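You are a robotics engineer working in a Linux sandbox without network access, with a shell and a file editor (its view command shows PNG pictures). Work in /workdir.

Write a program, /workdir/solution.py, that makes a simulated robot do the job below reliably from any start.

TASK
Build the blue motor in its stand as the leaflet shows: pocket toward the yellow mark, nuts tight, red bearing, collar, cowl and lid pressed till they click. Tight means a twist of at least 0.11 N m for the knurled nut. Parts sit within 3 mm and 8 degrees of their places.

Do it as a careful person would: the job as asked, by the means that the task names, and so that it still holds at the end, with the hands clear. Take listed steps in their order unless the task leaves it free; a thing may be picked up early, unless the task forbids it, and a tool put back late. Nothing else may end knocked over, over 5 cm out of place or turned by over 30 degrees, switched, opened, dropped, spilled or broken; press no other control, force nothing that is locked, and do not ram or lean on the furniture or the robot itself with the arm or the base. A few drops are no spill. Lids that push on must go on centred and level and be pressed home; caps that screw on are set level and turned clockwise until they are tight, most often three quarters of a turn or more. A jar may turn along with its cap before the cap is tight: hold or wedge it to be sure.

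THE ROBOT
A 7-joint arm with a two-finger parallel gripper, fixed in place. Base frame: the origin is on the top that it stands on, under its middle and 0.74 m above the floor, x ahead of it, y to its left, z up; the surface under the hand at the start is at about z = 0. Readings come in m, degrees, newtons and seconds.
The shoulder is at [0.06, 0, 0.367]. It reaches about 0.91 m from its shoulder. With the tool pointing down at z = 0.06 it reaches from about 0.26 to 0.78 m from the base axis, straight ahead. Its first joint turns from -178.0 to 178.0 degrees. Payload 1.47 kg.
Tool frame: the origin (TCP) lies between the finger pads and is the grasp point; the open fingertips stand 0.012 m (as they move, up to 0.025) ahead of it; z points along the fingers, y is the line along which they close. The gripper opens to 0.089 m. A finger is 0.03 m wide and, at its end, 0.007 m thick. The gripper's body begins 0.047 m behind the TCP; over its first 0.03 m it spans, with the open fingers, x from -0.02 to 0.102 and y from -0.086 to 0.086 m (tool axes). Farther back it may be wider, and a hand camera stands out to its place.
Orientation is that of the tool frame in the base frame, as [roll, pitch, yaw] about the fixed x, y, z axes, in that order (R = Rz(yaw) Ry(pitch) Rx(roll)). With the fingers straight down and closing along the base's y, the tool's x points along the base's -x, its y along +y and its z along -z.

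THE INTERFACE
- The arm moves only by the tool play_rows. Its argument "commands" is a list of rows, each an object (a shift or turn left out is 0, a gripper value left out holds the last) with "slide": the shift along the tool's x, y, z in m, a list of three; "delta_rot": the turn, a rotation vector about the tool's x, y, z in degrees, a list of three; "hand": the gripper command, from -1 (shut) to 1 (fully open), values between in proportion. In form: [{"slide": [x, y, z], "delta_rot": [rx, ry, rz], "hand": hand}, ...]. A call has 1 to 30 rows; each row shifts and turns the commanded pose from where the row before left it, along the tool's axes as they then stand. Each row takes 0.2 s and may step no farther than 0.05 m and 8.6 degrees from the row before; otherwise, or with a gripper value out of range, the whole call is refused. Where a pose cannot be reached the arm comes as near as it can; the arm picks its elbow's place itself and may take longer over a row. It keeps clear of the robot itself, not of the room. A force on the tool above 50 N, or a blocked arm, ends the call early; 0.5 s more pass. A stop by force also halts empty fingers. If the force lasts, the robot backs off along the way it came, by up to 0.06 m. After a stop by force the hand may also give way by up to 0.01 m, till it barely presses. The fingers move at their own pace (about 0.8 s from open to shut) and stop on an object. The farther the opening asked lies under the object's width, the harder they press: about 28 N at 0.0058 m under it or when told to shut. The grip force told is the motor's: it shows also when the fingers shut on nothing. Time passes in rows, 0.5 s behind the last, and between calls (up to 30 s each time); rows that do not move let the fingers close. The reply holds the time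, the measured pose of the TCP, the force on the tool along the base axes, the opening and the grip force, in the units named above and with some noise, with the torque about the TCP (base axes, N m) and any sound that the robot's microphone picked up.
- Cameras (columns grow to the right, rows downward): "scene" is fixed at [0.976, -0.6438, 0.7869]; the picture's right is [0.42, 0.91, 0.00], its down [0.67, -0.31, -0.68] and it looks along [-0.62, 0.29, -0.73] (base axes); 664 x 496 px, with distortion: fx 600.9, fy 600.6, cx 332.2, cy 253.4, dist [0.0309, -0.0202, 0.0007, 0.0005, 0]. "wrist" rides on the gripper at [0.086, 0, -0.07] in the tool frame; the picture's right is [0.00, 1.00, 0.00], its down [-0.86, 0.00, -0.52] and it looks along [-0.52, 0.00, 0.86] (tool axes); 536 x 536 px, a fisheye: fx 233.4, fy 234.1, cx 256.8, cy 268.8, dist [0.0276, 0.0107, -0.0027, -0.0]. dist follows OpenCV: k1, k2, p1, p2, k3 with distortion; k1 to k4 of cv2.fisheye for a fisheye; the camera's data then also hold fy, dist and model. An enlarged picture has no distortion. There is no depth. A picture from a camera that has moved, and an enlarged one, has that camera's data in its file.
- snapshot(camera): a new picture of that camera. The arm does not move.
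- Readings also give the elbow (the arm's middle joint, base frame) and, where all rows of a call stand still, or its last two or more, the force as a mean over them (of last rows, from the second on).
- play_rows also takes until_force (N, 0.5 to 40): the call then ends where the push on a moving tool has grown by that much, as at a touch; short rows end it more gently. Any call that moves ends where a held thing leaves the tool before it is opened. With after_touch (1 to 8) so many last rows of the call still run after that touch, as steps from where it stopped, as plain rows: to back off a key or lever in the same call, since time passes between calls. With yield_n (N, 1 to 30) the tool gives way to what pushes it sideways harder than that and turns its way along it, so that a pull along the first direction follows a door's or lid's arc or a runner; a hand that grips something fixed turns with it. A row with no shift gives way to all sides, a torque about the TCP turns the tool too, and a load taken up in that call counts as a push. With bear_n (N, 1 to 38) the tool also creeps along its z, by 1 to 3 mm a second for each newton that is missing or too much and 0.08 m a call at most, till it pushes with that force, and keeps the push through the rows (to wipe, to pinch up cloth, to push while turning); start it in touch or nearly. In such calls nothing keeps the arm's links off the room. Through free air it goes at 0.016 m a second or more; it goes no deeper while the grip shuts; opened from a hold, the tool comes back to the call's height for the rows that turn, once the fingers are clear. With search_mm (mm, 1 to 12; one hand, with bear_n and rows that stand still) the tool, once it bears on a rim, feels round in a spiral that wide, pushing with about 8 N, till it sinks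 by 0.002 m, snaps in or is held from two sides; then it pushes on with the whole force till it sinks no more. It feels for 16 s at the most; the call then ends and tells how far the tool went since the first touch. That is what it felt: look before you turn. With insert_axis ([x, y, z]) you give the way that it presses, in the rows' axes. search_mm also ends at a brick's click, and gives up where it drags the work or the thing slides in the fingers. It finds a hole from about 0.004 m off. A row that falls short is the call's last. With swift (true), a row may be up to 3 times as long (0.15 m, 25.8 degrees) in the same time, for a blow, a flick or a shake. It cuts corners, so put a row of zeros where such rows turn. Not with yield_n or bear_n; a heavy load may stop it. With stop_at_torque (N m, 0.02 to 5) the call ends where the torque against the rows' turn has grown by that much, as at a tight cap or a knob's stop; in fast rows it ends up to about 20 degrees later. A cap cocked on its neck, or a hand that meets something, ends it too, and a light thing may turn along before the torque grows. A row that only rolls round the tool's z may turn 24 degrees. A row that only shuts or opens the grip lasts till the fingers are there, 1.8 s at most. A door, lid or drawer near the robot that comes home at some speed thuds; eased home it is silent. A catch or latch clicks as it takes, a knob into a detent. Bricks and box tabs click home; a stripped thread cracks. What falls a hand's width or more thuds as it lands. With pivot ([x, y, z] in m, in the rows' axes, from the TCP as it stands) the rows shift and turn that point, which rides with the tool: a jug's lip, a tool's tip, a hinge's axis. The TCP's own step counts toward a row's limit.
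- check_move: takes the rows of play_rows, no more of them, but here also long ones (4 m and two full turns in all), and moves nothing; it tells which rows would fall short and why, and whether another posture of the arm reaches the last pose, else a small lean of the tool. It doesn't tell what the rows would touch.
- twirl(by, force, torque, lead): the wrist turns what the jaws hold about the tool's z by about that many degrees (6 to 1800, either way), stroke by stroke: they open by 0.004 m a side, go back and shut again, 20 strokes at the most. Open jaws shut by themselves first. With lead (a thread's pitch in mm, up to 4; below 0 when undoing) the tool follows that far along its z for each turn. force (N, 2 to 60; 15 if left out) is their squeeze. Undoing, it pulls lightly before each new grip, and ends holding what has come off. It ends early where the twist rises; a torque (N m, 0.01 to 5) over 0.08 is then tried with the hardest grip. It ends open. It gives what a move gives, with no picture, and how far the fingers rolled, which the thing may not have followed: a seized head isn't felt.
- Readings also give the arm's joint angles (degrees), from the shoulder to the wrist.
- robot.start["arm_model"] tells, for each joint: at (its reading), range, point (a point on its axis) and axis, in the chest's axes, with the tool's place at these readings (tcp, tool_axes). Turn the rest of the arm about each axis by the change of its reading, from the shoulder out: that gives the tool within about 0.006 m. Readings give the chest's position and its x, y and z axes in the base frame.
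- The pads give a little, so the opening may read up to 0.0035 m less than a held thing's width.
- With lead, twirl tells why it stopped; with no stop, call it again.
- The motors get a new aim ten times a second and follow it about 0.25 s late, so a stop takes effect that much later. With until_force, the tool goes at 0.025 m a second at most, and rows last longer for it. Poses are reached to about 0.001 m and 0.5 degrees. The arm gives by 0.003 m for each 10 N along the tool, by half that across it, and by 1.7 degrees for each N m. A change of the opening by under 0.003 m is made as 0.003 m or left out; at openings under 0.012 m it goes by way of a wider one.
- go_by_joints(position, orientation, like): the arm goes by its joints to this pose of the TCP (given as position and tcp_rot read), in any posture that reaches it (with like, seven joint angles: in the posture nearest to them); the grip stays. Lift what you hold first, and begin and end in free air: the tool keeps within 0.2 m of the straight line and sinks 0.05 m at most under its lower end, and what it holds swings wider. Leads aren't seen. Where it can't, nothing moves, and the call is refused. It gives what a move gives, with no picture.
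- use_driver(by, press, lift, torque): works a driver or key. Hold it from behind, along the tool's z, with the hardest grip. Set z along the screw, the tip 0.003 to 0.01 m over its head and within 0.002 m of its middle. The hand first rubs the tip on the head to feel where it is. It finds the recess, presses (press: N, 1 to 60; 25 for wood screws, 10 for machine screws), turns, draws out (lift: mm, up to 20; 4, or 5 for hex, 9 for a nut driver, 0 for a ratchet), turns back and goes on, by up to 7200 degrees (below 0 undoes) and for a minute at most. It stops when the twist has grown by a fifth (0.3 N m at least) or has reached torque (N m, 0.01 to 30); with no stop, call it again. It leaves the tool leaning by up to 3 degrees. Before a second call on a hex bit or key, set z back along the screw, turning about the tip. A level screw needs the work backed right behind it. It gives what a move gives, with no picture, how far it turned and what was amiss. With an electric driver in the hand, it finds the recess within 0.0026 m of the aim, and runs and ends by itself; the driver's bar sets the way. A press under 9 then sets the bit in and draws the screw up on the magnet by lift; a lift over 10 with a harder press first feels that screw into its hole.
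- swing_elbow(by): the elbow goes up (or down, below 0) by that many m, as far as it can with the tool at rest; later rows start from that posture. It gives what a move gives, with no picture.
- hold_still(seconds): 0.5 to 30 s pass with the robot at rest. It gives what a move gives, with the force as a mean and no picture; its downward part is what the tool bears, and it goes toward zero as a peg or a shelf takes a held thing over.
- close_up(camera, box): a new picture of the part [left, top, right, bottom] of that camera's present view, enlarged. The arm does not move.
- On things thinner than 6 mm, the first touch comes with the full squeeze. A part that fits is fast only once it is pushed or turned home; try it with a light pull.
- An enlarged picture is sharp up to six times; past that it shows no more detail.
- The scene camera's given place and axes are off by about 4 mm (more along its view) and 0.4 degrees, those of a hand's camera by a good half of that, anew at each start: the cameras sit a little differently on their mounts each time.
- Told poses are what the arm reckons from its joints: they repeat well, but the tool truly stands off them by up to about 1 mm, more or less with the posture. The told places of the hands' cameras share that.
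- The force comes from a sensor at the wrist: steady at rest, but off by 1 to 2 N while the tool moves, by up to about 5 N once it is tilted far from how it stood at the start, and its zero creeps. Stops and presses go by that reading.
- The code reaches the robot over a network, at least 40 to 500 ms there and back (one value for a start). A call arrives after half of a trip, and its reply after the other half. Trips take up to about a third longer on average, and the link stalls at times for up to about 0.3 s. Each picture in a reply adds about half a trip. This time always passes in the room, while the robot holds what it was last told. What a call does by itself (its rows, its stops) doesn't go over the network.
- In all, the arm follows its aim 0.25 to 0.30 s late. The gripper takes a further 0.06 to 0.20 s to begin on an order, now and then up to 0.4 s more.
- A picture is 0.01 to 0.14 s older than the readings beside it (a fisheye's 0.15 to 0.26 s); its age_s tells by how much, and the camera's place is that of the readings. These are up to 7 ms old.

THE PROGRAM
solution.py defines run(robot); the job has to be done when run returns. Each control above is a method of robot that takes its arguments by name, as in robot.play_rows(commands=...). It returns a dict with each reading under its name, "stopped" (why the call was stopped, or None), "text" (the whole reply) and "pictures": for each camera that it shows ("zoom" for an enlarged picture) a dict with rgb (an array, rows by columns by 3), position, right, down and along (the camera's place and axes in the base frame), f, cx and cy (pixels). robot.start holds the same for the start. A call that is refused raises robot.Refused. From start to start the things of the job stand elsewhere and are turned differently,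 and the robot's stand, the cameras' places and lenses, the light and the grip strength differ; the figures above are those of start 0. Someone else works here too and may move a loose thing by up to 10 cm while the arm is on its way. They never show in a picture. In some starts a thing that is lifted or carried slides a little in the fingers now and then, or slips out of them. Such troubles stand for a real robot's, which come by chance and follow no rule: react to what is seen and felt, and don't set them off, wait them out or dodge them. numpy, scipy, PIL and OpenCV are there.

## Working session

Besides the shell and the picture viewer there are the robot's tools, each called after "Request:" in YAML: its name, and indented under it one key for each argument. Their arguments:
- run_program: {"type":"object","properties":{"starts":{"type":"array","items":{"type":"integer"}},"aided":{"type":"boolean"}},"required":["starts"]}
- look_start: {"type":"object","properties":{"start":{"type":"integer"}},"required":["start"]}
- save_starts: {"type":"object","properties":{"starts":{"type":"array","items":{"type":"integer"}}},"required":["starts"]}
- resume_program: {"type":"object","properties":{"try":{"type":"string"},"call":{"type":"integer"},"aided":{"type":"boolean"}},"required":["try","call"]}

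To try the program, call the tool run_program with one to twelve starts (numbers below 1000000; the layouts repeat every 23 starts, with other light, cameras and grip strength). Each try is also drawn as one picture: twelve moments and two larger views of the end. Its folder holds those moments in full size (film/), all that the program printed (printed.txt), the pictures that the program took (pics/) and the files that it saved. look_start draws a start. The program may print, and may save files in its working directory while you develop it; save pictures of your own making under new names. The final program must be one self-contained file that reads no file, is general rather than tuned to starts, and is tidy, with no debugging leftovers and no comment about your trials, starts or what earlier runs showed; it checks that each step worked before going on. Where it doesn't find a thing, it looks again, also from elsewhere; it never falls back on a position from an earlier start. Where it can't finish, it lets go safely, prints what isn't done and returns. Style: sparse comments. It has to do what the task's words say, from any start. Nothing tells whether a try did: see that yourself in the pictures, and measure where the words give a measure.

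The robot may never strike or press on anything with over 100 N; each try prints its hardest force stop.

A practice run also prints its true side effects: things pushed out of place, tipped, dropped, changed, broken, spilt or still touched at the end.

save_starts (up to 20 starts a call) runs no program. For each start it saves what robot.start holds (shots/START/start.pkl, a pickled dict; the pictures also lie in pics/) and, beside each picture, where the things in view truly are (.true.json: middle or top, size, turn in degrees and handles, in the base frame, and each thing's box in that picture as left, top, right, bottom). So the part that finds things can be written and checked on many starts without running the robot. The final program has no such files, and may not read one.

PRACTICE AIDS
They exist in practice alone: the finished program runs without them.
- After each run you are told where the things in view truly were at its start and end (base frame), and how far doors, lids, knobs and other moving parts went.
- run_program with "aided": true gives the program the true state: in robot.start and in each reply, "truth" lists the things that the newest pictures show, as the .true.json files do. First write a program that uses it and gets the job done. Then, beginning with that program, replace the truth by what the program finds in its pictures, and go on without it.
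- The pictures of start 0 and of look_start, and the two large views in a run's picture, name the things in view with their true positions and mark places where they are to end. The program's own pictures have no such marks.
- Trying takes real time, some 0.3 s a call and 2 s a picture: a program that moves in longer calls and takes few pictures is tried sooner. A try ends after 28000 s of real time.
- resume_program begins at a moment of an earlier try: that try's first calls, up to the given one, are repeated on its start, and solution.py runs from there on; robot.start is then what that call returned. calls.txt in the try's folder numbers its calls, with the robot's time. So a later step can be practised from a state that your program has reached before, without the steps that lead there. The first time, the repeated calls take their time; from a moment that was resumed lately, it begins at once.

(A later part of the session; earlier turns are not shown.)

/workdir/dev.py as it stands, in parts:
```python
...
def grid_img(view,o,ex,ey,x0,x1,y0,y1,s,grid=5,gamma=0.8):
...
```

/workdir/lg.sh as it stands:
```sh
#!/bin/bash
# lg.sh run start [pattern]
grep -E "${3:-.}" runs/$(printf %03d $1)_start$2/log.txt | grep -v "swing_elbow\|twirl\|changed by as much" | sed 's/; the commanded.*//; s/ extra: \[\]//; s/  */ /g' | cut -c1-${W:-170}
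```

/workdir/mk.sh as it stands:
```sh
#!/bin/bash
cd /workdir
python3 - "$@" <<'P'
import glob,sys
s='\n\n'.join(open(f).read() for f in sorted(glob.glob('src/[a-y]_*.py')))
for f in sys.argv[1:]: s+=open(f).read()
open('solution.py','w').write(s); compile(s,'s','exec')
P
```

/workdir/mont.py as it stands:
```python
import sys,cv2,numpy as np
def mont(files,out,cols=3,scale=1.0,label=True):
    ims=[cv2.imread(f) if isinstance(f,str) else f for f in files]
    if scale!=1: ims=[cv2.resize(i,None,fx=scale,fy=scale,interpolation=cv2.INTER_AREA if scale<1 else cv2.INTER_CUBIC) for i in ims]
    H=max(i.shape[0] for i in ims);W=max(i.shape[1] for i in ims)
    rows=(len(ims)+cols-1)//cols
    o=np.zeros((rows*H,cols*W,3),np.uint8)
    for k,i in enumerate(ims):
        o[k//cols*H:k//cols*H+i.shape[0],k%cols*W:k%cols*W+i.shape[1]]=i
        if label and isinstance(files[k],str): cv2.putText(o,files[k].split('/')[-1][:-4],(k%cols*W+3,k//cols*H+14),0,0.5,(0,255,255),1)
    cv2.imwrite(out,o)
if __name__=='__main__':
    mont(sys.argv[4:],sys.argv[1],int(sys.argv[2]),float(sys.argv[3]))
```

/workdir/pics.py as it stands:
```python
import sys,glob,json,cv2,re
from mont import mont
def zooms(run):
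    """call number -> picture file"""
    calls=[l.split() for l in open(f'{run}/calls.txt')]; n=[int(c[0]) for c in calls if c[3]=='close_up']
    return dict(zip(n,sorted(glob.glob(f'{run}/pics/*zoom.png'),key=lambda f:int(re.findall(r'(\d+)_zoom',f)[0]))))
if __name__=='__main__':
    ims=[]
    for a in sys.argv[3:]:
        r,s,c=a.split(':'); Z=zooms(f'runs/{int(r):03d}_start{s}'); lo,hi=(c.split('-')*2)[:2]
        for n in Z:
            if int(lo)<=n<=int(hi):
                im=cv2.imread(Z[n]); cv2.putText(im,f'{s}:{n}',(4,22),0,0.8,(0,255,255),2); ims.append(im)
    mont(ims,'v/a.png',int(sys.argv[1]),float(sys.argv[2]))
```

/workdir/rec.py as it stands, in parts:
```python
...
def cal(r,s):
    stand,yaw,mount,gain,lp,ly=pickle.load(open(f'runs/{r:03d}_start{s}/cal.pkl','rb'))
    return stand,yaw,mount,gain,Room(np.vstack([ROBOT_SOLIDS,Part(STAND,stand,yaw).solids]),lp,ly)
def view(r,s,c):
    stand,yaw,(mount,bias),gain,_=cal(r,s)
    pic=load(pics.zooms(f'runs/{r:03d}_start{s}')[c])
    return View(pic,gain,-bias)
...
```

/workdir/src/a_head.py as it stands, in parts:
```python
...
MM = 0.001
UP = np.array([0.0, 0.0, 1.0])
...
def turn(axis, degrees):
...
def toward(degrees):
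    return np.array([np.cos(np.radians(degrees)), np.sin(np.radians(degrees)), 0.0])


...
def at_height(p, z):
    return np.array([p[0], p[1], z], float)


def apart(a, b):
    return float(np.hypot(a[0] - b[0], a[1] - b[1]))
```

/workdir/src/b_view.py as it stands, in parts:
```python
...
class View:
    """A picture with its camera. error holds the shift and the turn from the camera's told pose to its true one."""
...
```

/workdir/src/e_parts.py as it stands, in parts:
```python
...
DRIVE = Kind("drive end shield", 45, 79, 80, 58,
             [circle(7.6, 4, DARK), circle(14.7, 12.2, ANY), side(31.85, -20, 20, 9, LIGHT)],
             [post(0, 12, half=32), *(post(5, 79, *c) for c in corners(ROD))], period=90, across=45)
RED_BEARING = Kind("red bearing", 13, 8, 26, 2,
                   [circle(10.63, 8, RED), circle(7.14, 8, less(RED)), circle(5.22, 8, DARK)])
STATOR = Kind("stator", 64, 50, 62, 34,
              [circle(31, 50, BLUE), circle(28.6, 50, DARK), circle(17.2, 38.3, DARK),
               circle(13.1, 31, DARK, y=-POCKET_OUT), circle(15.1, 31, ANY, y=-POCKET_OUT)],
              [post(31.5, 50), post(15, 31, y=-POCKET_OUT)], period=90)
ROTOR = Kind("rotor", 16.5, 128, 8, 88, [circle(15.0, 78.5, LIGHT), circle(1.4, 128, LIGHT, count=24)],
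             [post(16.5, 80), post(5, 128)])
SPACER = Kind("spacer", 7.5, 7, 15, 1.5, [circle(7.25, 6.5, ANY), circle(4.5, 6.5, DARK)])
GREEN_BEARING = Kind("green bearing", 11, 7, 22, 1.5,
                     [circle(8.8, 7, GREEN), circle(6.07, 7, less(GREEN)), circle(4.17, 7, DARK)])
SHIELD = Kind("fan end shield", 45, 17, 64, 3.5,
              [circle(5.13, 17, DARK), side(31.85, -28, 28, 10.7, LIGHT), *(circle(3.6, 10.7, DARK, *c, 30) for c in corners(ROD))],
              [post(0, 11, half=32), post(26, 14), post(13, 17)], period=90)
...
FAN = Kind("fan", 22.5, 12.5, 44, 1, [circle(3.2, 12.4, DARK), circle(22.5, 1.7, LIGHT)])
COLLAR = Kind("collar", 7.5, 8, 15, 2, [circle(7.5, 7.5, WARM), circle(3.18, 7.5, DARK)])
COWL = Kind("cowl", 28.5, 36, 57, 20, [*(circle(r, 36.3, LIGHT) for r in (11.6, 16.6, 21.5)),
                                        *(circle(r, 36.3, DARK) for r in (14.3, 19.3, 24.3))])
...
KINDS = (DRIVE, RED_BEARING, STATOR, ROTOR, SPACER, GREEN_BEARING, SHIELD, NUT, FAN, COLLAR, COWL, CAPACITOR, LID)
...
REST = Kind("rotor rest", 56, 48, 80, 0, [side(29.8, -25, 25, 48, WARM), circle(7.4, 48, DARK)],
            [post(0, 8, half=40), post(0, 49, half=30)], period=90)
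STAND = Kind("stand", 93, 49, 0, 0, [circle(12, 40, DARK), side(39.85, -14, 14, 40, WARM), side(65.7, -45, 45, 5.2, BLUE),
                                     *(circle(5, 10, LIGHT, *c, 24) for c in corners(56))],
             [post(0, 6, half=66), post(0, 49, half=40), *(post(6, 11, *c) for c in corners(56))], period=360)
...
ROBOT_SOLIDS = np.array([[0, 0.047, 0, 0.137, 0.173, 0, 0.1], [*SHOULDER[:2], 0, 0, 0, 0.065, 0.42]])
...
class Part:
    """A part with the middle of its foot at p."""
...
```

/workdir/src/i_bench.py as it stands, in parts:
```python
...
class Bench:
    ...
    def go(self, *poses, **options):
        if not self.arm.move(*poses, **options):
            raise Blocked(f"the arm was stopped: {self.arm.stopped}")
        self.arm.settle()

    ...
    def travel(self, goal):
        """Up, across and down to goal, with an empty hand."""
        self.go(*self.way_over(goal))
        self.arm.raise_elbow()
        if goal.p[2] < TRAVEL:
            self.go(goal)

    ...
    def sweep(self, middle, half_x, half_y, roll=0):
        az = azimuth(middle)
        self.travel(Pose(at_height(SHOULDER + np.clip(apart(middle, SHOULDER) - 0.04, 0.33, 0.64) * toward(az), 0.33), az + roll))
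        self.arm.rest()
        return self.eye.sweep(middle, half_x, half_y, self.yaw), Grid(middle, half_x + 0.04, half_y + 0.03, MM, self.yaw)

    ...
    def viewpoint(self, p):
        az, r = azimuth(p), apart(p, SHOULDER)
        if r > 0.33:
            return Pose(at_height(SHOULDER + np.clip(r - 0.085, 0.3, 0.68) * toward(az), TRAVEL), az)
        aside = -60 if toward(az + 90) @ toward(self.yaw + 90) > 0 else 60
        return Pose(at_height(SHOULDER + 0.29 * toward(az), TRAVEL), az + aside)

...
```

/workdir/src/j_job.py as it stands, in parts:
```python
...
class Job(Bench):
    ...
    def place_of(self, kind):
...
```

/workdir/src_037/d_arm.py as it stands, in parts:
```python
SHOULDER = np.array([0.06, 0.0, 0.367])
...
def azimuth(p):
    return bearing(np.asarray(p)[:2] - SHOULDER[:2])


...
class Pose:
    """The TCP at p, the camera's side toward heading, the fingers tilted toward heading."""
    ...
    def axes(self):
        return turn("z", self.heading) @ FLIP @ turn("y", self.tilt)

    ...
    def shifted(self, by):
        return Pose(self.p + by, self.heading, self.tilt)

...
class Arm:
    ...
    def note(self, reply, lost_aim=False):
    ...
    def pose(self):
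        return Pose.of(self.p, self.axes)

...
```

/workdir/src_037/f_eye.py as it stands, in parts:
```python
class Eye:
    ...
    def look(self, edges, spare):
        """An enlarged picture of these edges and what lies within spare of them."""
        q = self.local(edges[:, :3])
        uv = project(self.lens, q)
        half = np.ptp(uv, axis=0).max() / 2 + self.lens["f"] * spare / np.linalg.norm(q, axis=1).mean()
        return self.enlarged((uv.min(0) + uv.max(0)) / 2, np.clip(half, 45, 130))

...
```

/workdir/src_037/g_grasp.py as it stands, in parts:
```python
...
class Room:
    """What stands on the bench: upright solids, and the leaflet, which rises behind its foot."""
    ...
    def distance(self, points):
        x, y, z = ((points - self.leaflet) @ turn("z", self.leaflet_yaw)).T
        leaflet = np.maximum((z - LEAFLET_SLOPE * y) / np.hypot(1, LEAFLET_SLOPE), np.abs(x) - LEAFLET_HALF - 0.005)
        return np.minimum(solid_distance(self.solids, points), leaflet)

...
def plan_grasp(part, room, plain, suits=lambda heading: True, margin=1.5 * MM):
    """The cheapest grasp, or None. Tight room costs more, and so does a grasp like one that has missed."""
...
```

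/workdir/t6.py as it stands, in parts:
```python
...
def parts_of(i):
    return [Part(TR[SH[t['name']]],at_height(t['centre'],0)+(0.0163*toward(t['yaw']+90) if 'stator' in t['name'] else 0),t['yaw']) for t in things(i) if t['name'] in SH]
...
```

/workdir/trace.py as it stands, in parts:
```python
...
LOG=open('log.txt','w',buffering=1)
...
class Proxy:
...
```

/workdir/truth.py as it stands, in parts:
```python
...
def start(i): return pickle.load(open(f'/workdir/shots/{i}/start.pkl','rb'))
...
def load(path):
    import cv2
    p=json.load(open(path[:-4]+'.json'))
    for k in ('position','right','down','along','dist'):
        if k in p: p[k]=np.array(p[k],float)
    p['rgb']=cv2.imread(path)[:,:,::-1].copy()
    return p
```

```bash
cd /workdir && for k in "knurled nut" collar spacer "red bearing" "green bearing" lid; do echo -n "$k: "; grep -h "\] lift $k" runs/0{24,27,38}_start*/log.txt | sed 's/.*tilt \([-0-9]*\).* w \([0-9.]*\).*/\2/' | sort -n | uniq -c | awk '{printf "%s×%s ",$2,$1}'; echo; done; grep -h "lift FAIL" runs/038*/log.txt | cut -c1-170; grep -h "bear .*yield_n tips" runs/038*/log.txt | grep "w 8\.\|w 9\." | awk '{print $3}' | sort -n | uniq -c
```

```text
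knurled nut: 15.5×3 15.6×28 15.7×9 15.9×14 16.0×51 16.1×30 
collar: 14.7×14 14.8×15 14.9×11 15.0×2 
spacer: 14.7×14 14.8×18 14.9×7 15.0×2 
red bearing: 25.5×7 25.6×8 25.7×5 25.8×1 25.9×4 26.0×15 
green bearing: 21.6×20 21.7×1 21.8×2 21.9×3 22.0×6 22.1×10 
lid: 29.4×1 29.6×3 29.7×5 29.9×2 30.0×14 30.1×5 
[401] lift FAIL knurled nut [ 44.  134.6   0. ] cost 0.0 tilt 0 roll 0 w 29.0 None 2TRUE [-18.  175.4   7. ] z[0.0, 0.014] tilt0 yaw79.0
[642] lift FAIL fan [ 404.1 -140.5    0. ] cost 6.5 tilt 38 roll 0 w 57.0 None 2TRUE [ 405.8 -140.5    6. ] z[0.0, 0.012] tilt0 yaw-75.0
[147] lift FAIL red bearing [-239.5   59.5    0. ] cost 0.0 tilt 0 roll 0 w 38.8 None 2TRUE [-238.7   60.2    4. ] z[0.0, 0.008] tilt0 yaw17.0
[220] lift FAIL red bearing [-108.7 -154.4    0. ] cost 0.0 tilt 0 roll 0 w 39.3 None 2TRUE [-156.9  -67.7    4. ] z[0.0, 0.008] tilt0 yaw103.0
[257] lift FAIL spacer [194.9 -29.4   0. ] cost 0.0 tilt 0 roll 0 w 28.1 None 2TRUE [202.7 -79.7   4. ] z[0.0, 0.007] tilt0 yaw80.0
[633] lift FAIL knurled nut [  47.7 -154.3    0. ] cost 0.0 tilt 0 roll 0 w 28.9 None 2TRUE [ 106.7 -182.7    7. ] z[0.0, 0.014] tilt0 yaw160.0
[89] lift FAIL knurled nut [ -4.7 -88.9   0. ] cost 3.6 tilt -8 roll 110 w 30.7 None 2TRUE [-64.5 -90.7   7. ] z[0.0, 0.014] tilt0 yaw87.0
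      9 4
      9 15
      9 20
      8 25
```

```bash
cd /workdir && cat t7.py; python3 - <<'P'
import pickle
L=pickle.load(open('/workdir/layouts.pkl','rb')); print(type(L)); print(L[0] if not isinstance(L,dict) else list(L.items())[0])
P
```

```text
from t6 import *
import time
from multiprocessing import Pool
L=pickle.load(open('layouts.pkl','rb')); L[14]=(L[14][0],0); L[20]=(L[20][0],0)
Z={DRIVE:40,RED_BEARING:43,STATOR:47,ROTOR:12,SPACER:89,GREEN_BEARING:96,SHIELD:94,FAN:115,COLLAR:127,COWL:104}
def one(i):
    S,yaw=L[i]; P=parts_of(i); t=time.time()
    rest=Part(REST,S+turn('z',yaw)@[0.16,0.065,0],yaw)
    def room(ps): return Room(np.vstack([ROBOT_SOLIDS,Part(STAND,S,yaw).solids,rest.solids]+[p.solids for p in ps]),S+0.215*toward(yaw+90),yaw)
    order=sorted(P,key=lambda p:KINDS.index(p.kind)); out=[]
    for k,p in enumerate(order):
        built=[Part(q.kind,at_height(S,Z[q.kind]*MM),yaw) for q in order[:k] if q.kind in Z]
        r=room(built+order[k+1:])
        g=plan_grasp(p,r,True)
        if g is None:
            s=f'{p.kind.name[:7]} r{apart(p.p,SHOULDER):.2f}'
            g=plan_grasp(p,r,False)
            s+=' NONE' if g is None else f' t{g.pose.tilt} h{g.pose.roll:.0f} c{r.clearance(g.pose,g.width,g.opening)*1000:.0f}'+(' skew %.0f'%wrap(g.pose.heading-p.yaw,90) if p.kind is SHIELD else '')
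            out.append(s)
    return f'{i} '+'; '.join(out)
if __name__=='__main__':
    print('\n'.join(Pool(2).map(one,range(23))))
<class 'dict'>
(0, (array([ 0.394, -0.226,  0.   ]), 0))
```

```bash
cd /workdir && cat t6.py | head -20; cat > t28.py <<'P'
from t6 import *
from multiprocessing import Pool
L=pickle.load(open('layouts.pkl','rb')); L[14]=(L[14][0],0); L[20]=(L[20][0],0)
Z={DRIVE:40,RED_BEARING:43,STATOR:47,ROTOR:12,SPACER:89,GREEN_BEARING:96,SHIELD:94,FAN:115,COLLAR:127,COWL:104}
def one(i):
    rng=np.random.default_rng(i)
    S,yaw=L[i]; P=parts_of(i)
    rest=Part(REST,S+turn('z',yaw)@[0.16,0.06,0],yaw)
    def room(ps,rob=ROBOT_SOLIDS): return Room(np.vstack([rob,Part(STAND,S,yaw).solids,rest.solids]+[p.solids for p in ps]),S+0.235*toward(yaw+90),yaw)
    order=sorted(P,key=lambda p:KINDS.index(p.kind)); out=[]; n=0
    for k,p in enumerate(order):
        built=[Part(q.kind,at_height(S,Z[q.kind]*MM),yaw) for q in order[:k] if q.kind in Z]
        for _ in range(2):
            while True:
                q=Part(p.kind,p.p+rng.uniform(0.05,0.1)*toward(rng.uniform(0,360)),p.yaw)
                rob=np.array([[0,0,0,0,0,0.105,0.07]])
                if room(order[k+1:],rob).distance(q.footprint).min()>0.006 and ((q.p-S)@turn('z',yaw))[1]>-0.24: break
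            n+=1; r=room(built)
            if plan_grasp(q,r,False) is None:
                out.append(f'{p.kind.name[-7:]} r{apart(q.p,SHOULDER):.2f} {((q.p-S)@turn("z",yaw)*1000).round()[:2]}')
    return f'{i} {len(out)}/{n} '+'; '.join(out)
if __name__=='__main__':
    print('\n'.join(Pool(2).map(one,range(23))))
P
time python3 t28.py
```

```text
from dev import *
TR=dict(zip('drive red stator rotor spacer green shield nut fan collar cowl cap lid'.split(),KINDS))
def parts_of(i):
    return [Part(TR[SH[t['name']]],at_height(t['centre'],0)+(0.0163*toward(t['yaw']+90) if 'stator' in t['name'] else 0),t['yaw']) for t in things(i) if t['name'] in SH]
def stand_of(i):
    s=start(i); G=Grid([0.45,0],0.5,0.75,0.002)
    best=max([(c[0],c[1],p) for p in s['pictures'].values() for c in stand_candidates(View(p,colour_gain(p['rgb'])),G)],key=lambda c:c[0])
    S=at_height(best[1],0); v=View(best[2],colour_gain(best[2]['rgb']))
    yaw=max((mark_yaw(View(p,colour_gain(p['rgb'])),S) for p in s['pictures'].values()),key=lambda c:c[1])[0]
    return S,round(yaw/45)*45
if __name__=='__main__':
    L={}
    for i in range(23):
        S,yaw=stand_of(i); P=parts_of(i); L[i]=(S,yaw)
        q=np.array([(p.p-S)@turn('z',yaw) for p in P])*1000
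        near=[(p.kind.name,(p.p[:2]*1000).round(),p.yaw) for p in P if apart(p.p,SHOULDER)<0.2]
        print(i,len(P),(S[:2]*1000).round(),yaw,'base',(-S@turn('z',yaw)*1000)[:2].round(),'x',q[:,0].min().round(),q[:,0].max().round(),'y',q[:,1].min().round(),q[:,1].max().round(),near,[t['name'] for t in things(i) if t['name'] not in SH])
    pickle.dump(L,open('layouts.pkl','wb'))
0 0/32 
1 0/32 
2 1/32  shield r0.87 [378. -58.]
3 1/32 led nut r0.89 [494. -38.]
4 1/32 rotor r0.89 [ 416. -183.]
5 1/32 cowl r0.89 [470. -53.]
6 1/32 rotor r0.19 [-188.  168.]
7 2/32 bearing r0.87 [476.   3.]; bearing r0.85 [460.  77.]
8 1/32 cowl r0.85 [ 325. -126.]
9 0/32 
10 2/32  shield r0.88 [468.  21.];  shield r0.84 [435.  10.]
11 1/32 cowl r0.86 [382. -40.]
12 0/32 
13 2/32 stator r0.12 [-359.   54.]; led nut r0.86 [ 370. -236.]
14 0/32 
15 0/32 
16 0/32 
17 3/32 bearing r0.22 [-198.   25.]; bearing r0.23 [-189.   27.]; fan r0.87 [ 464. -110.]
18 2/32 bearing r0.23 [-334.   51.];  shield r0.87 [373. 218.]
19 0/32 
20 1/32 stator r0.09 [-352.   -5.]
21 1/32 cowl r0.85 [399.  26.]
22 0/32 
real	0m25.660s
user	0m38.107s
sys	0m8.198s
```

```bash
cd /workdir && grep -A12 -h "TROUBLE Slipped" runs/0*/log.txt | grep "TROUBLE\|after" | cut -c1-140 | sed "s/TROUBLE Slipped('a part slipped out of the fingers')//" | paste - - | awk '{$1=$1;print}'; cat runs/038_start112/printed.txt
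```

```text
[91] drive end shield [-97. -57. 39.4] [99] after TRUE [-111.6 -61.4 40. ] z[0.0, 0.079] tilt0 yaw-68.0
[64] drive end shield [ 2.5 -94.9 65. ] [72] after TRUE [ 6.3 -107.6 40. ] z[0.0, 0.079] tilt0 yaw6.0
[90] drive end shield [ 6.1 -96.1 64.7] [98] after TRUE [ 3.3 -105.6 40. ] z[0.0, 0.079] tilt0 yaw5.0
[340] green bearing [ 63.2 -59.1 77.8] [348] after TRUE [ 87.4 -75.8 4. ] z[0.0, 0.007] tilt0 yaw-68.0
[310] fan end shield [ 266.7 -105.7 24.2] [318] after TRUE [287.2 -98.2 9. ] z[0.0, 0.017] tilt0 yaw179.0
[402] knurled nut [-114.4 -18.8 45.5] [410] after TRUE [-122.3 -21.8 7. ] z[0.0, 0.014] tilt0 yaw-19.0
[708] capacitor [-80.1 92.1 37.8] [716] after TRUE [-83.9 99. 22. ] z[0.0, 0.044] tilt0 yaw-2.0
[68] drive end shield [ -45.9 -107.3 25.3] [76] after TRUE [ -95.3 -129.9 267. ] z[0.223, 0.311] tilt6 yaw164.0
[647] cowl [336.5 -88.6 25.5] [655] after TRUE [355.1 -97.6 18. ] z[0.0, 0.036] tilt0 yaw138.0
[481] knurled nut [-133.3 -143. 25.1] [489] after TRUE [-154.3 -155.3 7. ] z[0.0, 0.014] tilt0 yaw-20.0
[363] green bearing [ 82.6 -78.5 32.1] [372] after TRUE [ 92.2 -88.5 4. ] z[0.0, 0.007] tilt0 yaw-64.0
[345] fan end shield [117.5 108.4 65.6] [354] after TRUE [129.8 162. 9. ] z[0.0, 0.017] tilt0 yaw48.0
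[679] fan [ 207.6 -119.7 24.9] [688] after TRUE [ 221.9 -132.1 6. ] z[0.0, 0.012] tilt0 yaw-74.0
[368] fan end shield [183.1 -98.1 40.2] [377] after TRUE [ 191.5 -105.2 9. ] z[0.0, 0.017] tilt0 yaw-179.0
[333] fan end shield [215.4 -41.4 24.6] [342] after TRUE [241.6 -47. 9. ] z[0.0, 0.017] tilt0 yaw53.0
! Slipped green bearing [ 82.6 -78.5  32.1]
built 16 calls 866 real 1399 cpu 48
```

```bash
cd /workdir && cat exp7.py | head -30; ./lg.sh 38 9 "survey|rotor|capac|DONE (stator|cowl)" | cut -c1-150
```

```text
def run(robot):
    np.set_printoptions(precision=1,suppress=True)
    a=Arm(robot); p0=a.tips
    for f in (10,15,18,21,24,27,30,34):
        if a.clicked: break
        r=a.bear(f,2.4,yield_n=8)
        print(f,(a.tips-p0)*1000,r['mean force'],r['tcp_rot'],r['moment'],r['grip_width'],r['grip_force'],a.clicked)
[57] survey [ 499.6 -125.4 0. ] -0.1 mount [ 2.2 -0.6 -0.3 1.1 -0.1 2.2] [ 0.3 -1. 0. 0.5 -0.1 0. ] gain [1.05, 1.04, 0.96] drive:0.81 capac:0.76 stat
[249] DONE stator t 362 shaft 
[254] measure rotor [ -28.9 -157. 0. ] 0.96 TRUE [ -28.3 -156.6 64. ] z[0.0, 0.128] tilt0 yaw0.0
[265] lift rotor [ -29.3 -157.2 0. ] cost 0.0 tilt 0 roll 0 w 7.5 [ 0.5 -0. 112.4] 
[267] in hand rotor d [ 0.5 0.4 -0. ] q 0.68 [ -29.5 -157.5 0. ] w 7.5 TRUE [ -28.3 -157.6 64. ] z[0.0, 0.128] tilt0 yaw0.0
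[271] in hand rotor d [ 0.2 -0.1 -0. ] q 0.65 [ -0.1 0. 133.3] w 7.5 TRUE [ 0.4 0.4 198. ] z[0.133, 0.262] tilt0 yaw35.0
[281] locate rotor [-0.5 -0.1 10. ] yaw -0.1 q 0.88 TRUE [ 0.4 0.4 74. ] z[0.01, 0.138] tilt0 yaw35.0
[281] DONE rotor t 410 shaft [-0.4 -0.1 0. ]
[762] DONE cowl t 1703 shaft [ 0.5 -0.4 0. ]
[770] measure capacitor [-188.9 -21. 0. ] 0.89 TRUE [-188.6 -20.9 22. ] z[0.0, 0.044] tilt0 yaw3.0
[779] lift capacitor [-189. -20.9 0. ] cost 0.0 tilt 0 roll 0 w 21.6 [-0.4 0. 57.2] 
[781] in hand capac d [-0. 0.3 0. ] q 0.82 [-188.8 -20.7 -0. ] w 21.6 TRUE [-188.6 -20.9 22. ] z[0.0, 0.044] tilt0 yaw3.0
[785] in hand capac d [ 0.8 0.3 -0. ] q 0.72 [ 0.4 -49. 158.6] w 21.6 TRUE [ 0.5 -49.6 181. ] z[0.158, 0.203] tilt1 yaw-56.0
[792] locate capacitor [ 0.8 -49.5 53. ] yaw -0.3 q 0.93 TRUE [ 1.5 -49.6 75. ] z[0.053, 0.097] tilt0 yaw-56.0
[792] DONE capacitor t 1748 shaft [ 0.5 -0.4 0. ]
```

```bash
cd /workdir && cat > mkx.py <<'P'
"""mkx.py RUN START exp.py : solution = src + trace + restored calibration + experiment(job)"""
import sys,pickle,subprocess,numpy as np
r,s,f=sys.argv[1:4]
stand,yaw,(mount,bias),gain,lp,ly=pickle.load(open(f'runs/{int(r):03d}_start{s}/cal.pkl','rb'))
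A=lambda x:'np.array(%r)'%np.array(x).tolist()
open('v/_x.py','w').write(f'''
def restore(robot,built=()):
    job=Job(robot); job.stand,job.yaw={A(stand)},{float(yaw)}; e=job.eye; e.mount,e.bias,e.gain={A(mount)},{A(bias)},{A(gain)}
    job.fixed=Room(np.vstack([ROBOT_SOLIDS,Part(STAND,job.stand,job.yaw).solids]),{A(lp)},{float(ly)})
    job.frame=Part(DRIVE,job.stand,job.yaw); job.shaft=job.stand; job.pocket=job.stand-0.0495*toward(job.yaw+90)
    for k in built: job.built.append(Part(k,job.place_of(k),job.yaw))
    return job
'''+open(f).read()+'''
def run(robot):
    global PX
    PX=Proxy(robot)
    if 'wrist' not in robot.start.get('pictures',{}): PX.start=dict(robot.start,pictures=robot.snapshot(camera='wrist')['pictures']); PX.n+=1
    try: experiment(PX)
    except Exception: traceback.print_exc(file=LOG); print(traceback.format_exc()[-600:])
''')
subprocess.run(['./mk.sh','trace.py','v/_x.py'])
P
cat > exp8.py <<'P'
def experiment(robot):
    job=restore(robot,KINDS[:3]); a=job.arm
    job.go(a.pose.shifted(0.025*UP),step=0.017)
    d=a.axes.T@(0.017*toward(job.yaw+170))
    a.note(robot.play_rows(commands=[{'slide':d.tolist()}]*2+[{'slide':d.tolist(),'hand':0.2}]+[{'slide':d.tolist()}]*3),True)
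    p=a.p.copy()
    for k in range(3):
        a.rest(2); r=robot.snapshot(camera='wrist'); print([(t['centre'],t['tilt'],t['yaw']) for t in r['truth'] if 'cage' in t['name']])
    c=np.array([t for t in r['truth'] if 'cage' in t['name']][0]['centre'])
    job.sweep(at_height(c,0),0.14,0.14)
    job.travel(job.viewpoint(c)); a.rest(); job.eye.look(c[None],0.08)
    job.go(Pose(at_height(c,0.15),azimuth(c)+60)); a.rest(); job.eye.look(c[None],0.08)
    print([t for t in PX.truth if 'cage' in t['name']])
P
python3 mkx.py 38 9 exp8.py
```

```text
(no output)
```

Request:
resume_program:
  try: "038_start9"
  call: 267
  aided: true

```text
start 9: the program ran to its end; ended at 404 s after 22 calls; force stops 0; side effects: none; picture: runs/039_start9/film.png
truly, at the start (base frame, m): drive end shield middle [0.209, -0.246, 0.04], turned 144.0 degrees; blue motor stator middle [0.38, -0.263, 0.025], turned -180.0 degrees; cage rotor middle [0.471, -0.282, 0.064], turned 0.0 degrees; bearing spacer middle [0.637, -0.255, 0.004], turned -103.0 degrees; green sealed bearing middle [0.456, -0.209, 0.004], turned 103.0 degrees; fan end shield middle [0.766, -0.27, 0.009], turned 53.0 degrees; cooling fan middle [0.825, -0.042, 0.006], turned 162.0 degrees; little yellow capacitor middle [0.311, -0.146, 0.022], turned 3.0 degrees; red sealed bearing middle [0.49, 0.025, 0.004], turned -6.0 degrees; knurled nut middle [0.347, 0.06, 0.007], turned 54.0 degrees; knurled nut middle [0.495, -0.214, 0.007], turned 86.0 degrees; knurled nut middle [0.398, -0.106, 0.007], turned -119.0 degrees; knurled nut middle [0.606, -0.308, 0.007], turned 160.0 degrees; fan collar middle [0.548, -0.28, 0.004], turned -3.0 degrees; blue fan cowl middle [0.631, -0.183, 0.018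], turned 176.0 degrees; pocket lid middle [0.399, 0.003, 0.009], turned 43.0 degrees
truly, at the end (base frame, m): drive end shield middle [0.499, -0.125, 0.08], turned 180.0 degrees; blue motor stator middle [0.499, -0.141, 0.074], turned 0.0 degrees; cage rotor middle [0.35, -0.268, 0.017], turned 83.0 degrees; bearing spacer middle [0.637, -0.255, 0.004], turned -103.0 degrees; green sealed bearing middle [0.38, -0.17, 0.004], turned 103.0 degrees; fan end shield middle [0.766, -0.27, 0.009], turned 53.0 degrees; cooling fan middle [0.825, -0.042, 0.006], turned 162.0 degrees; little yellow capacitor middle [0.311, -0.146, 0.022], turned 3.0 degrees; knurled nut middle [0.347, 0.06, 0.007], turned 54.0 degrees; knurled nut middle [0.435, -0.216, 0.007], turned 87.0 degrees; knurled nut middle [0.379, -0.11, 0.007], turned -120.0 degrees; knurled nut middle [0.606, -0.308, 0.007], turned 160.0 degrees; fan collar middle [0.548, -0.28, 0.004], turned -3.0 degrees; blue fan cowl middle [0.631, -0.183, 0.018], turned 176.0 degrees; pocket lid middle [0.399, 0.003, 0.009], turned 43.0 degrees; rotor rest middle [0.66, -0.065, 0.024], turned 0.0 degrees
[([0.35, -0.268, 0.017], 90, 83.0)]
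[([0.35, -0.268, 0.017], 90, 83.0)]
[([0.35, -0.268, 0.017], 90, 83.0)]
[{'name': 'cage rotor', 'centre': [0.35, -0.268, 0.017], 'size': [0.033, 0.033, 0.128], 'yaw': 83.0, 'tilt': 90, 'foot_top_z': [-0.002, 0.035]}]
```

```bash
cd /workdir && python3 pics.py 3 0.75 39:9:1-400; ls runs/039_start9/pics | tr '\n' ' '; tail -22 runs/039_start9/calls.txt | tr '\n' ';'
```

```text
302_zoom.json 302_zoom.png 303_wrist.json 303_wrist.png 308_wrist.json 308_wrist.png 310_wrist.json 310_wrist.png 312_wrist.json 312_wrist.png 315_zoom.json 315_zoom.png 316_zoom.json 316_zoom.png 317_zoom.json 317_zoom.png 318_zoom.json 318_zoom.png 319_wrist.json 319_wrist.png 322_zoom.json 322_zoom.png 325_zoom.json 325_zoom.png 268 382.8 s snapshot;269 383.9 s play_rows;270 385.6 s play_rows;271 388.2 s hold_still;272 388.2 s snapshot;273 390.8 s hold_still;274 390.9 s snapshot;275 393.5 s hold_still;276 393.5 s snapshot;277 395.6 s play_rows;278 396.6 s hold_still;279 396.7 s close_up;280 396.8 s close_up;281 396.9 s close_up;282 397.0 s close_up;283 397.2 s snapshot;284 399.3 s play_rows;285 400.4 s hold_still;286 400.4 s close_up;287 402.6 s play_rows;288 403.7 s hold_still;289 403.8 s close_up;
```

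View /workdir/v/a.png

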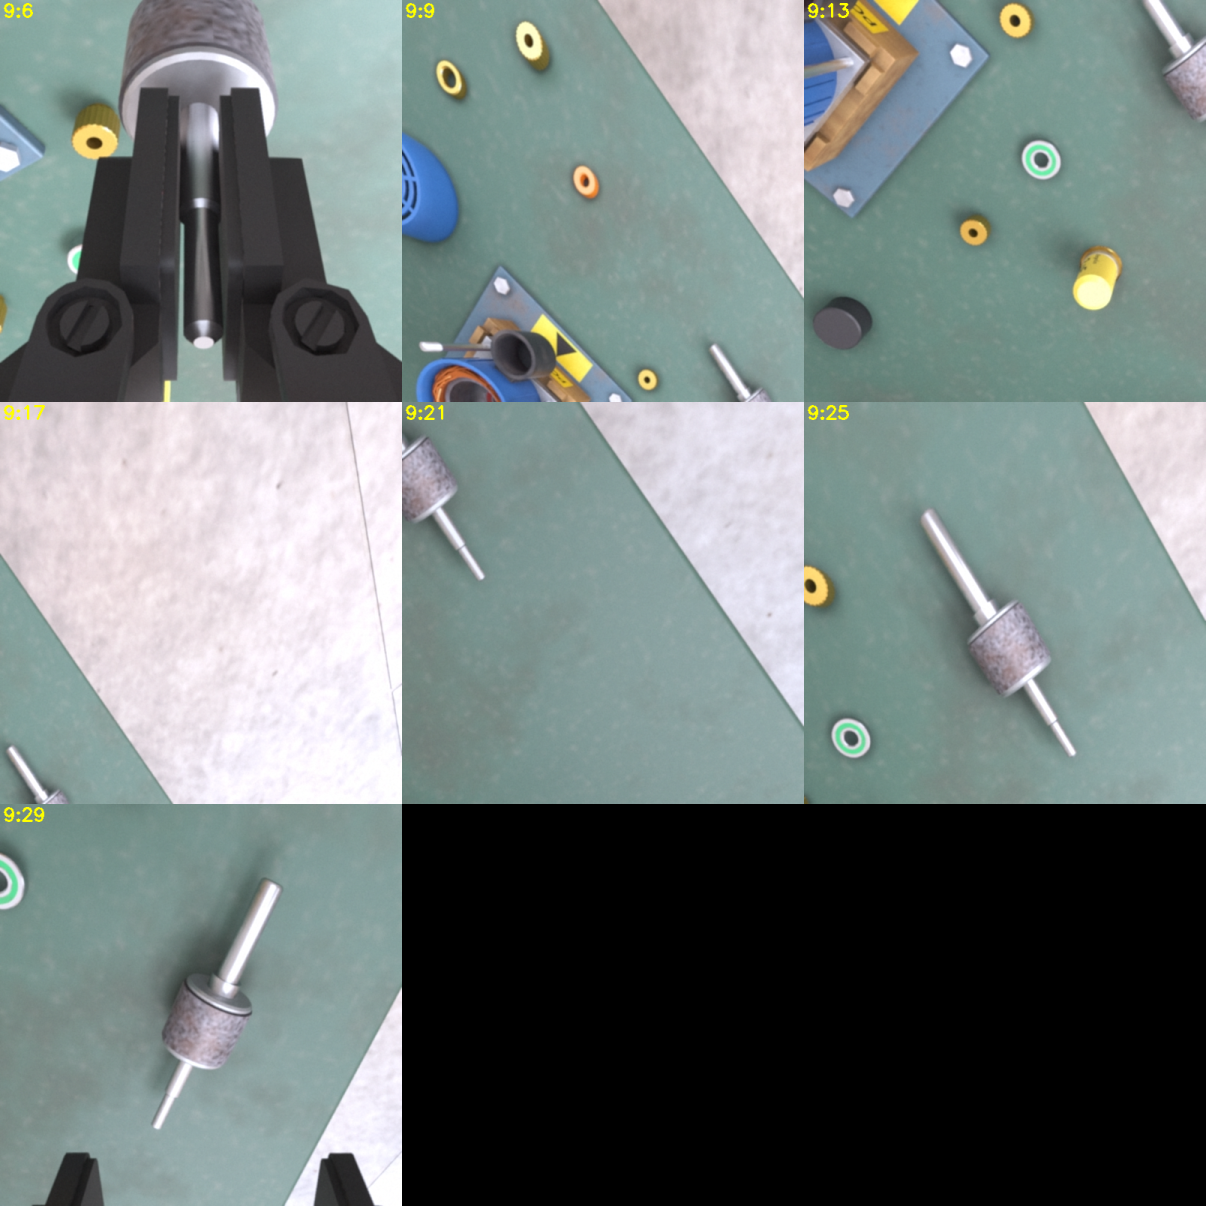

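```bash
cd /workdir && cat > t29.py <<'P'
from rec import *
stand,yaw,(mount,bias),gain,_=cal(38,9)
ims=[]
for f in ('322','325'):
    v=View(load(f'runs/039_start9/pics/{f}_zoom.png'),gain,-bias)
    d=toward(173); c=np.array([0.35,-0.268,0.0165])
    ims.append(grid_img(v,c-0.064*d,d,toward(263),-10,140,-22,22,0.125,5,1.0))
cv2.imwrite('v/a.png',np.vstack(ims))
P
python3 t29.py
```

```text
(no output)
```

View /workdir/v/a.png

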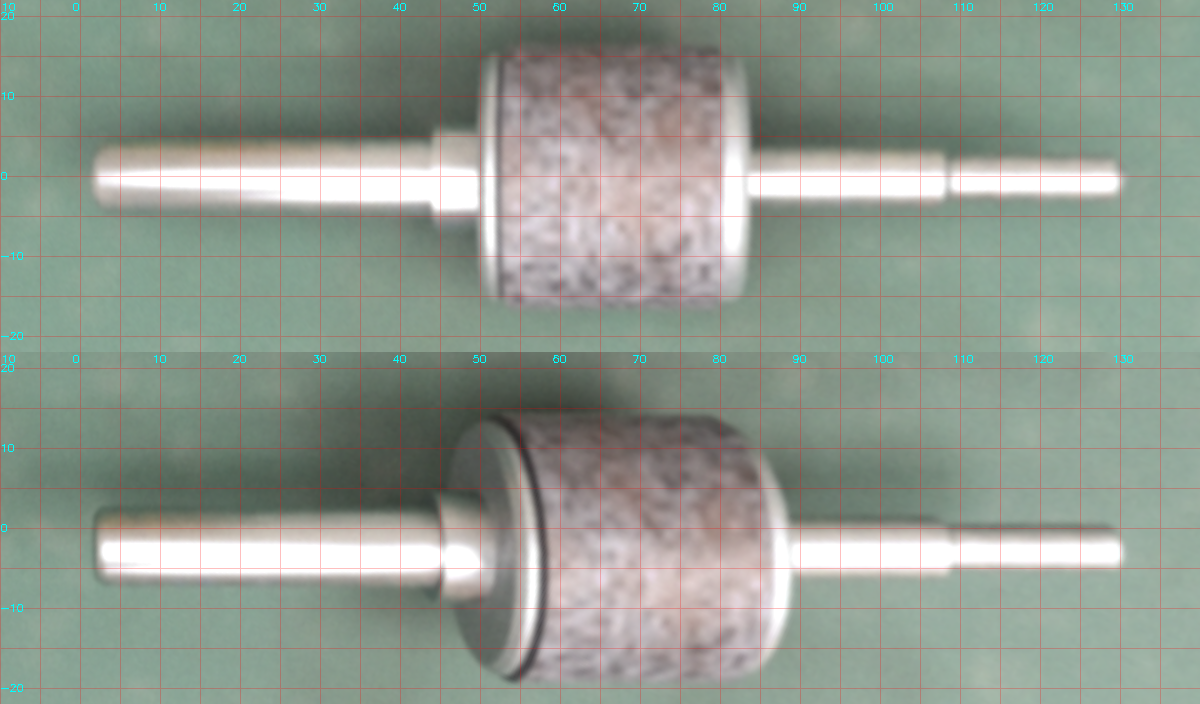

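```bash
cd /workdir && cat > t30.py <<'P'
from rec import *
# side profile of capacitor and nut from an oblique picture
stand,yaw,(mount,bias),gain,_=cal(38,9)
v=View(load('runs/039_start9/pics/316_zoom.png'),gain,-bias)
v2=view(38,9,776) if 776 in pics.zooms('runs/038_start9') else None
print([c for c in pics.zooms('runs/038_start9') if 765<c<790])
ims=[]
for c in (774,775,776,781):
    if c in pics.zooms('runs/038_start9'):
        v=view(38,9,c); p=np.array([0.311,-0.146,0]); d=v.origin-p; ex=np.cross(UP,d); ex/=np.linalg.norm(ex)
        ims.append(grid_img(v,p,ex,-UP,-22,22,-55,15,0.125,5,1.0))
cv2.imwrite('v/a.png',np.hstack(ims))
P
python3 t30.py
```

```text
[768, 769, 776, 781, 785]
```

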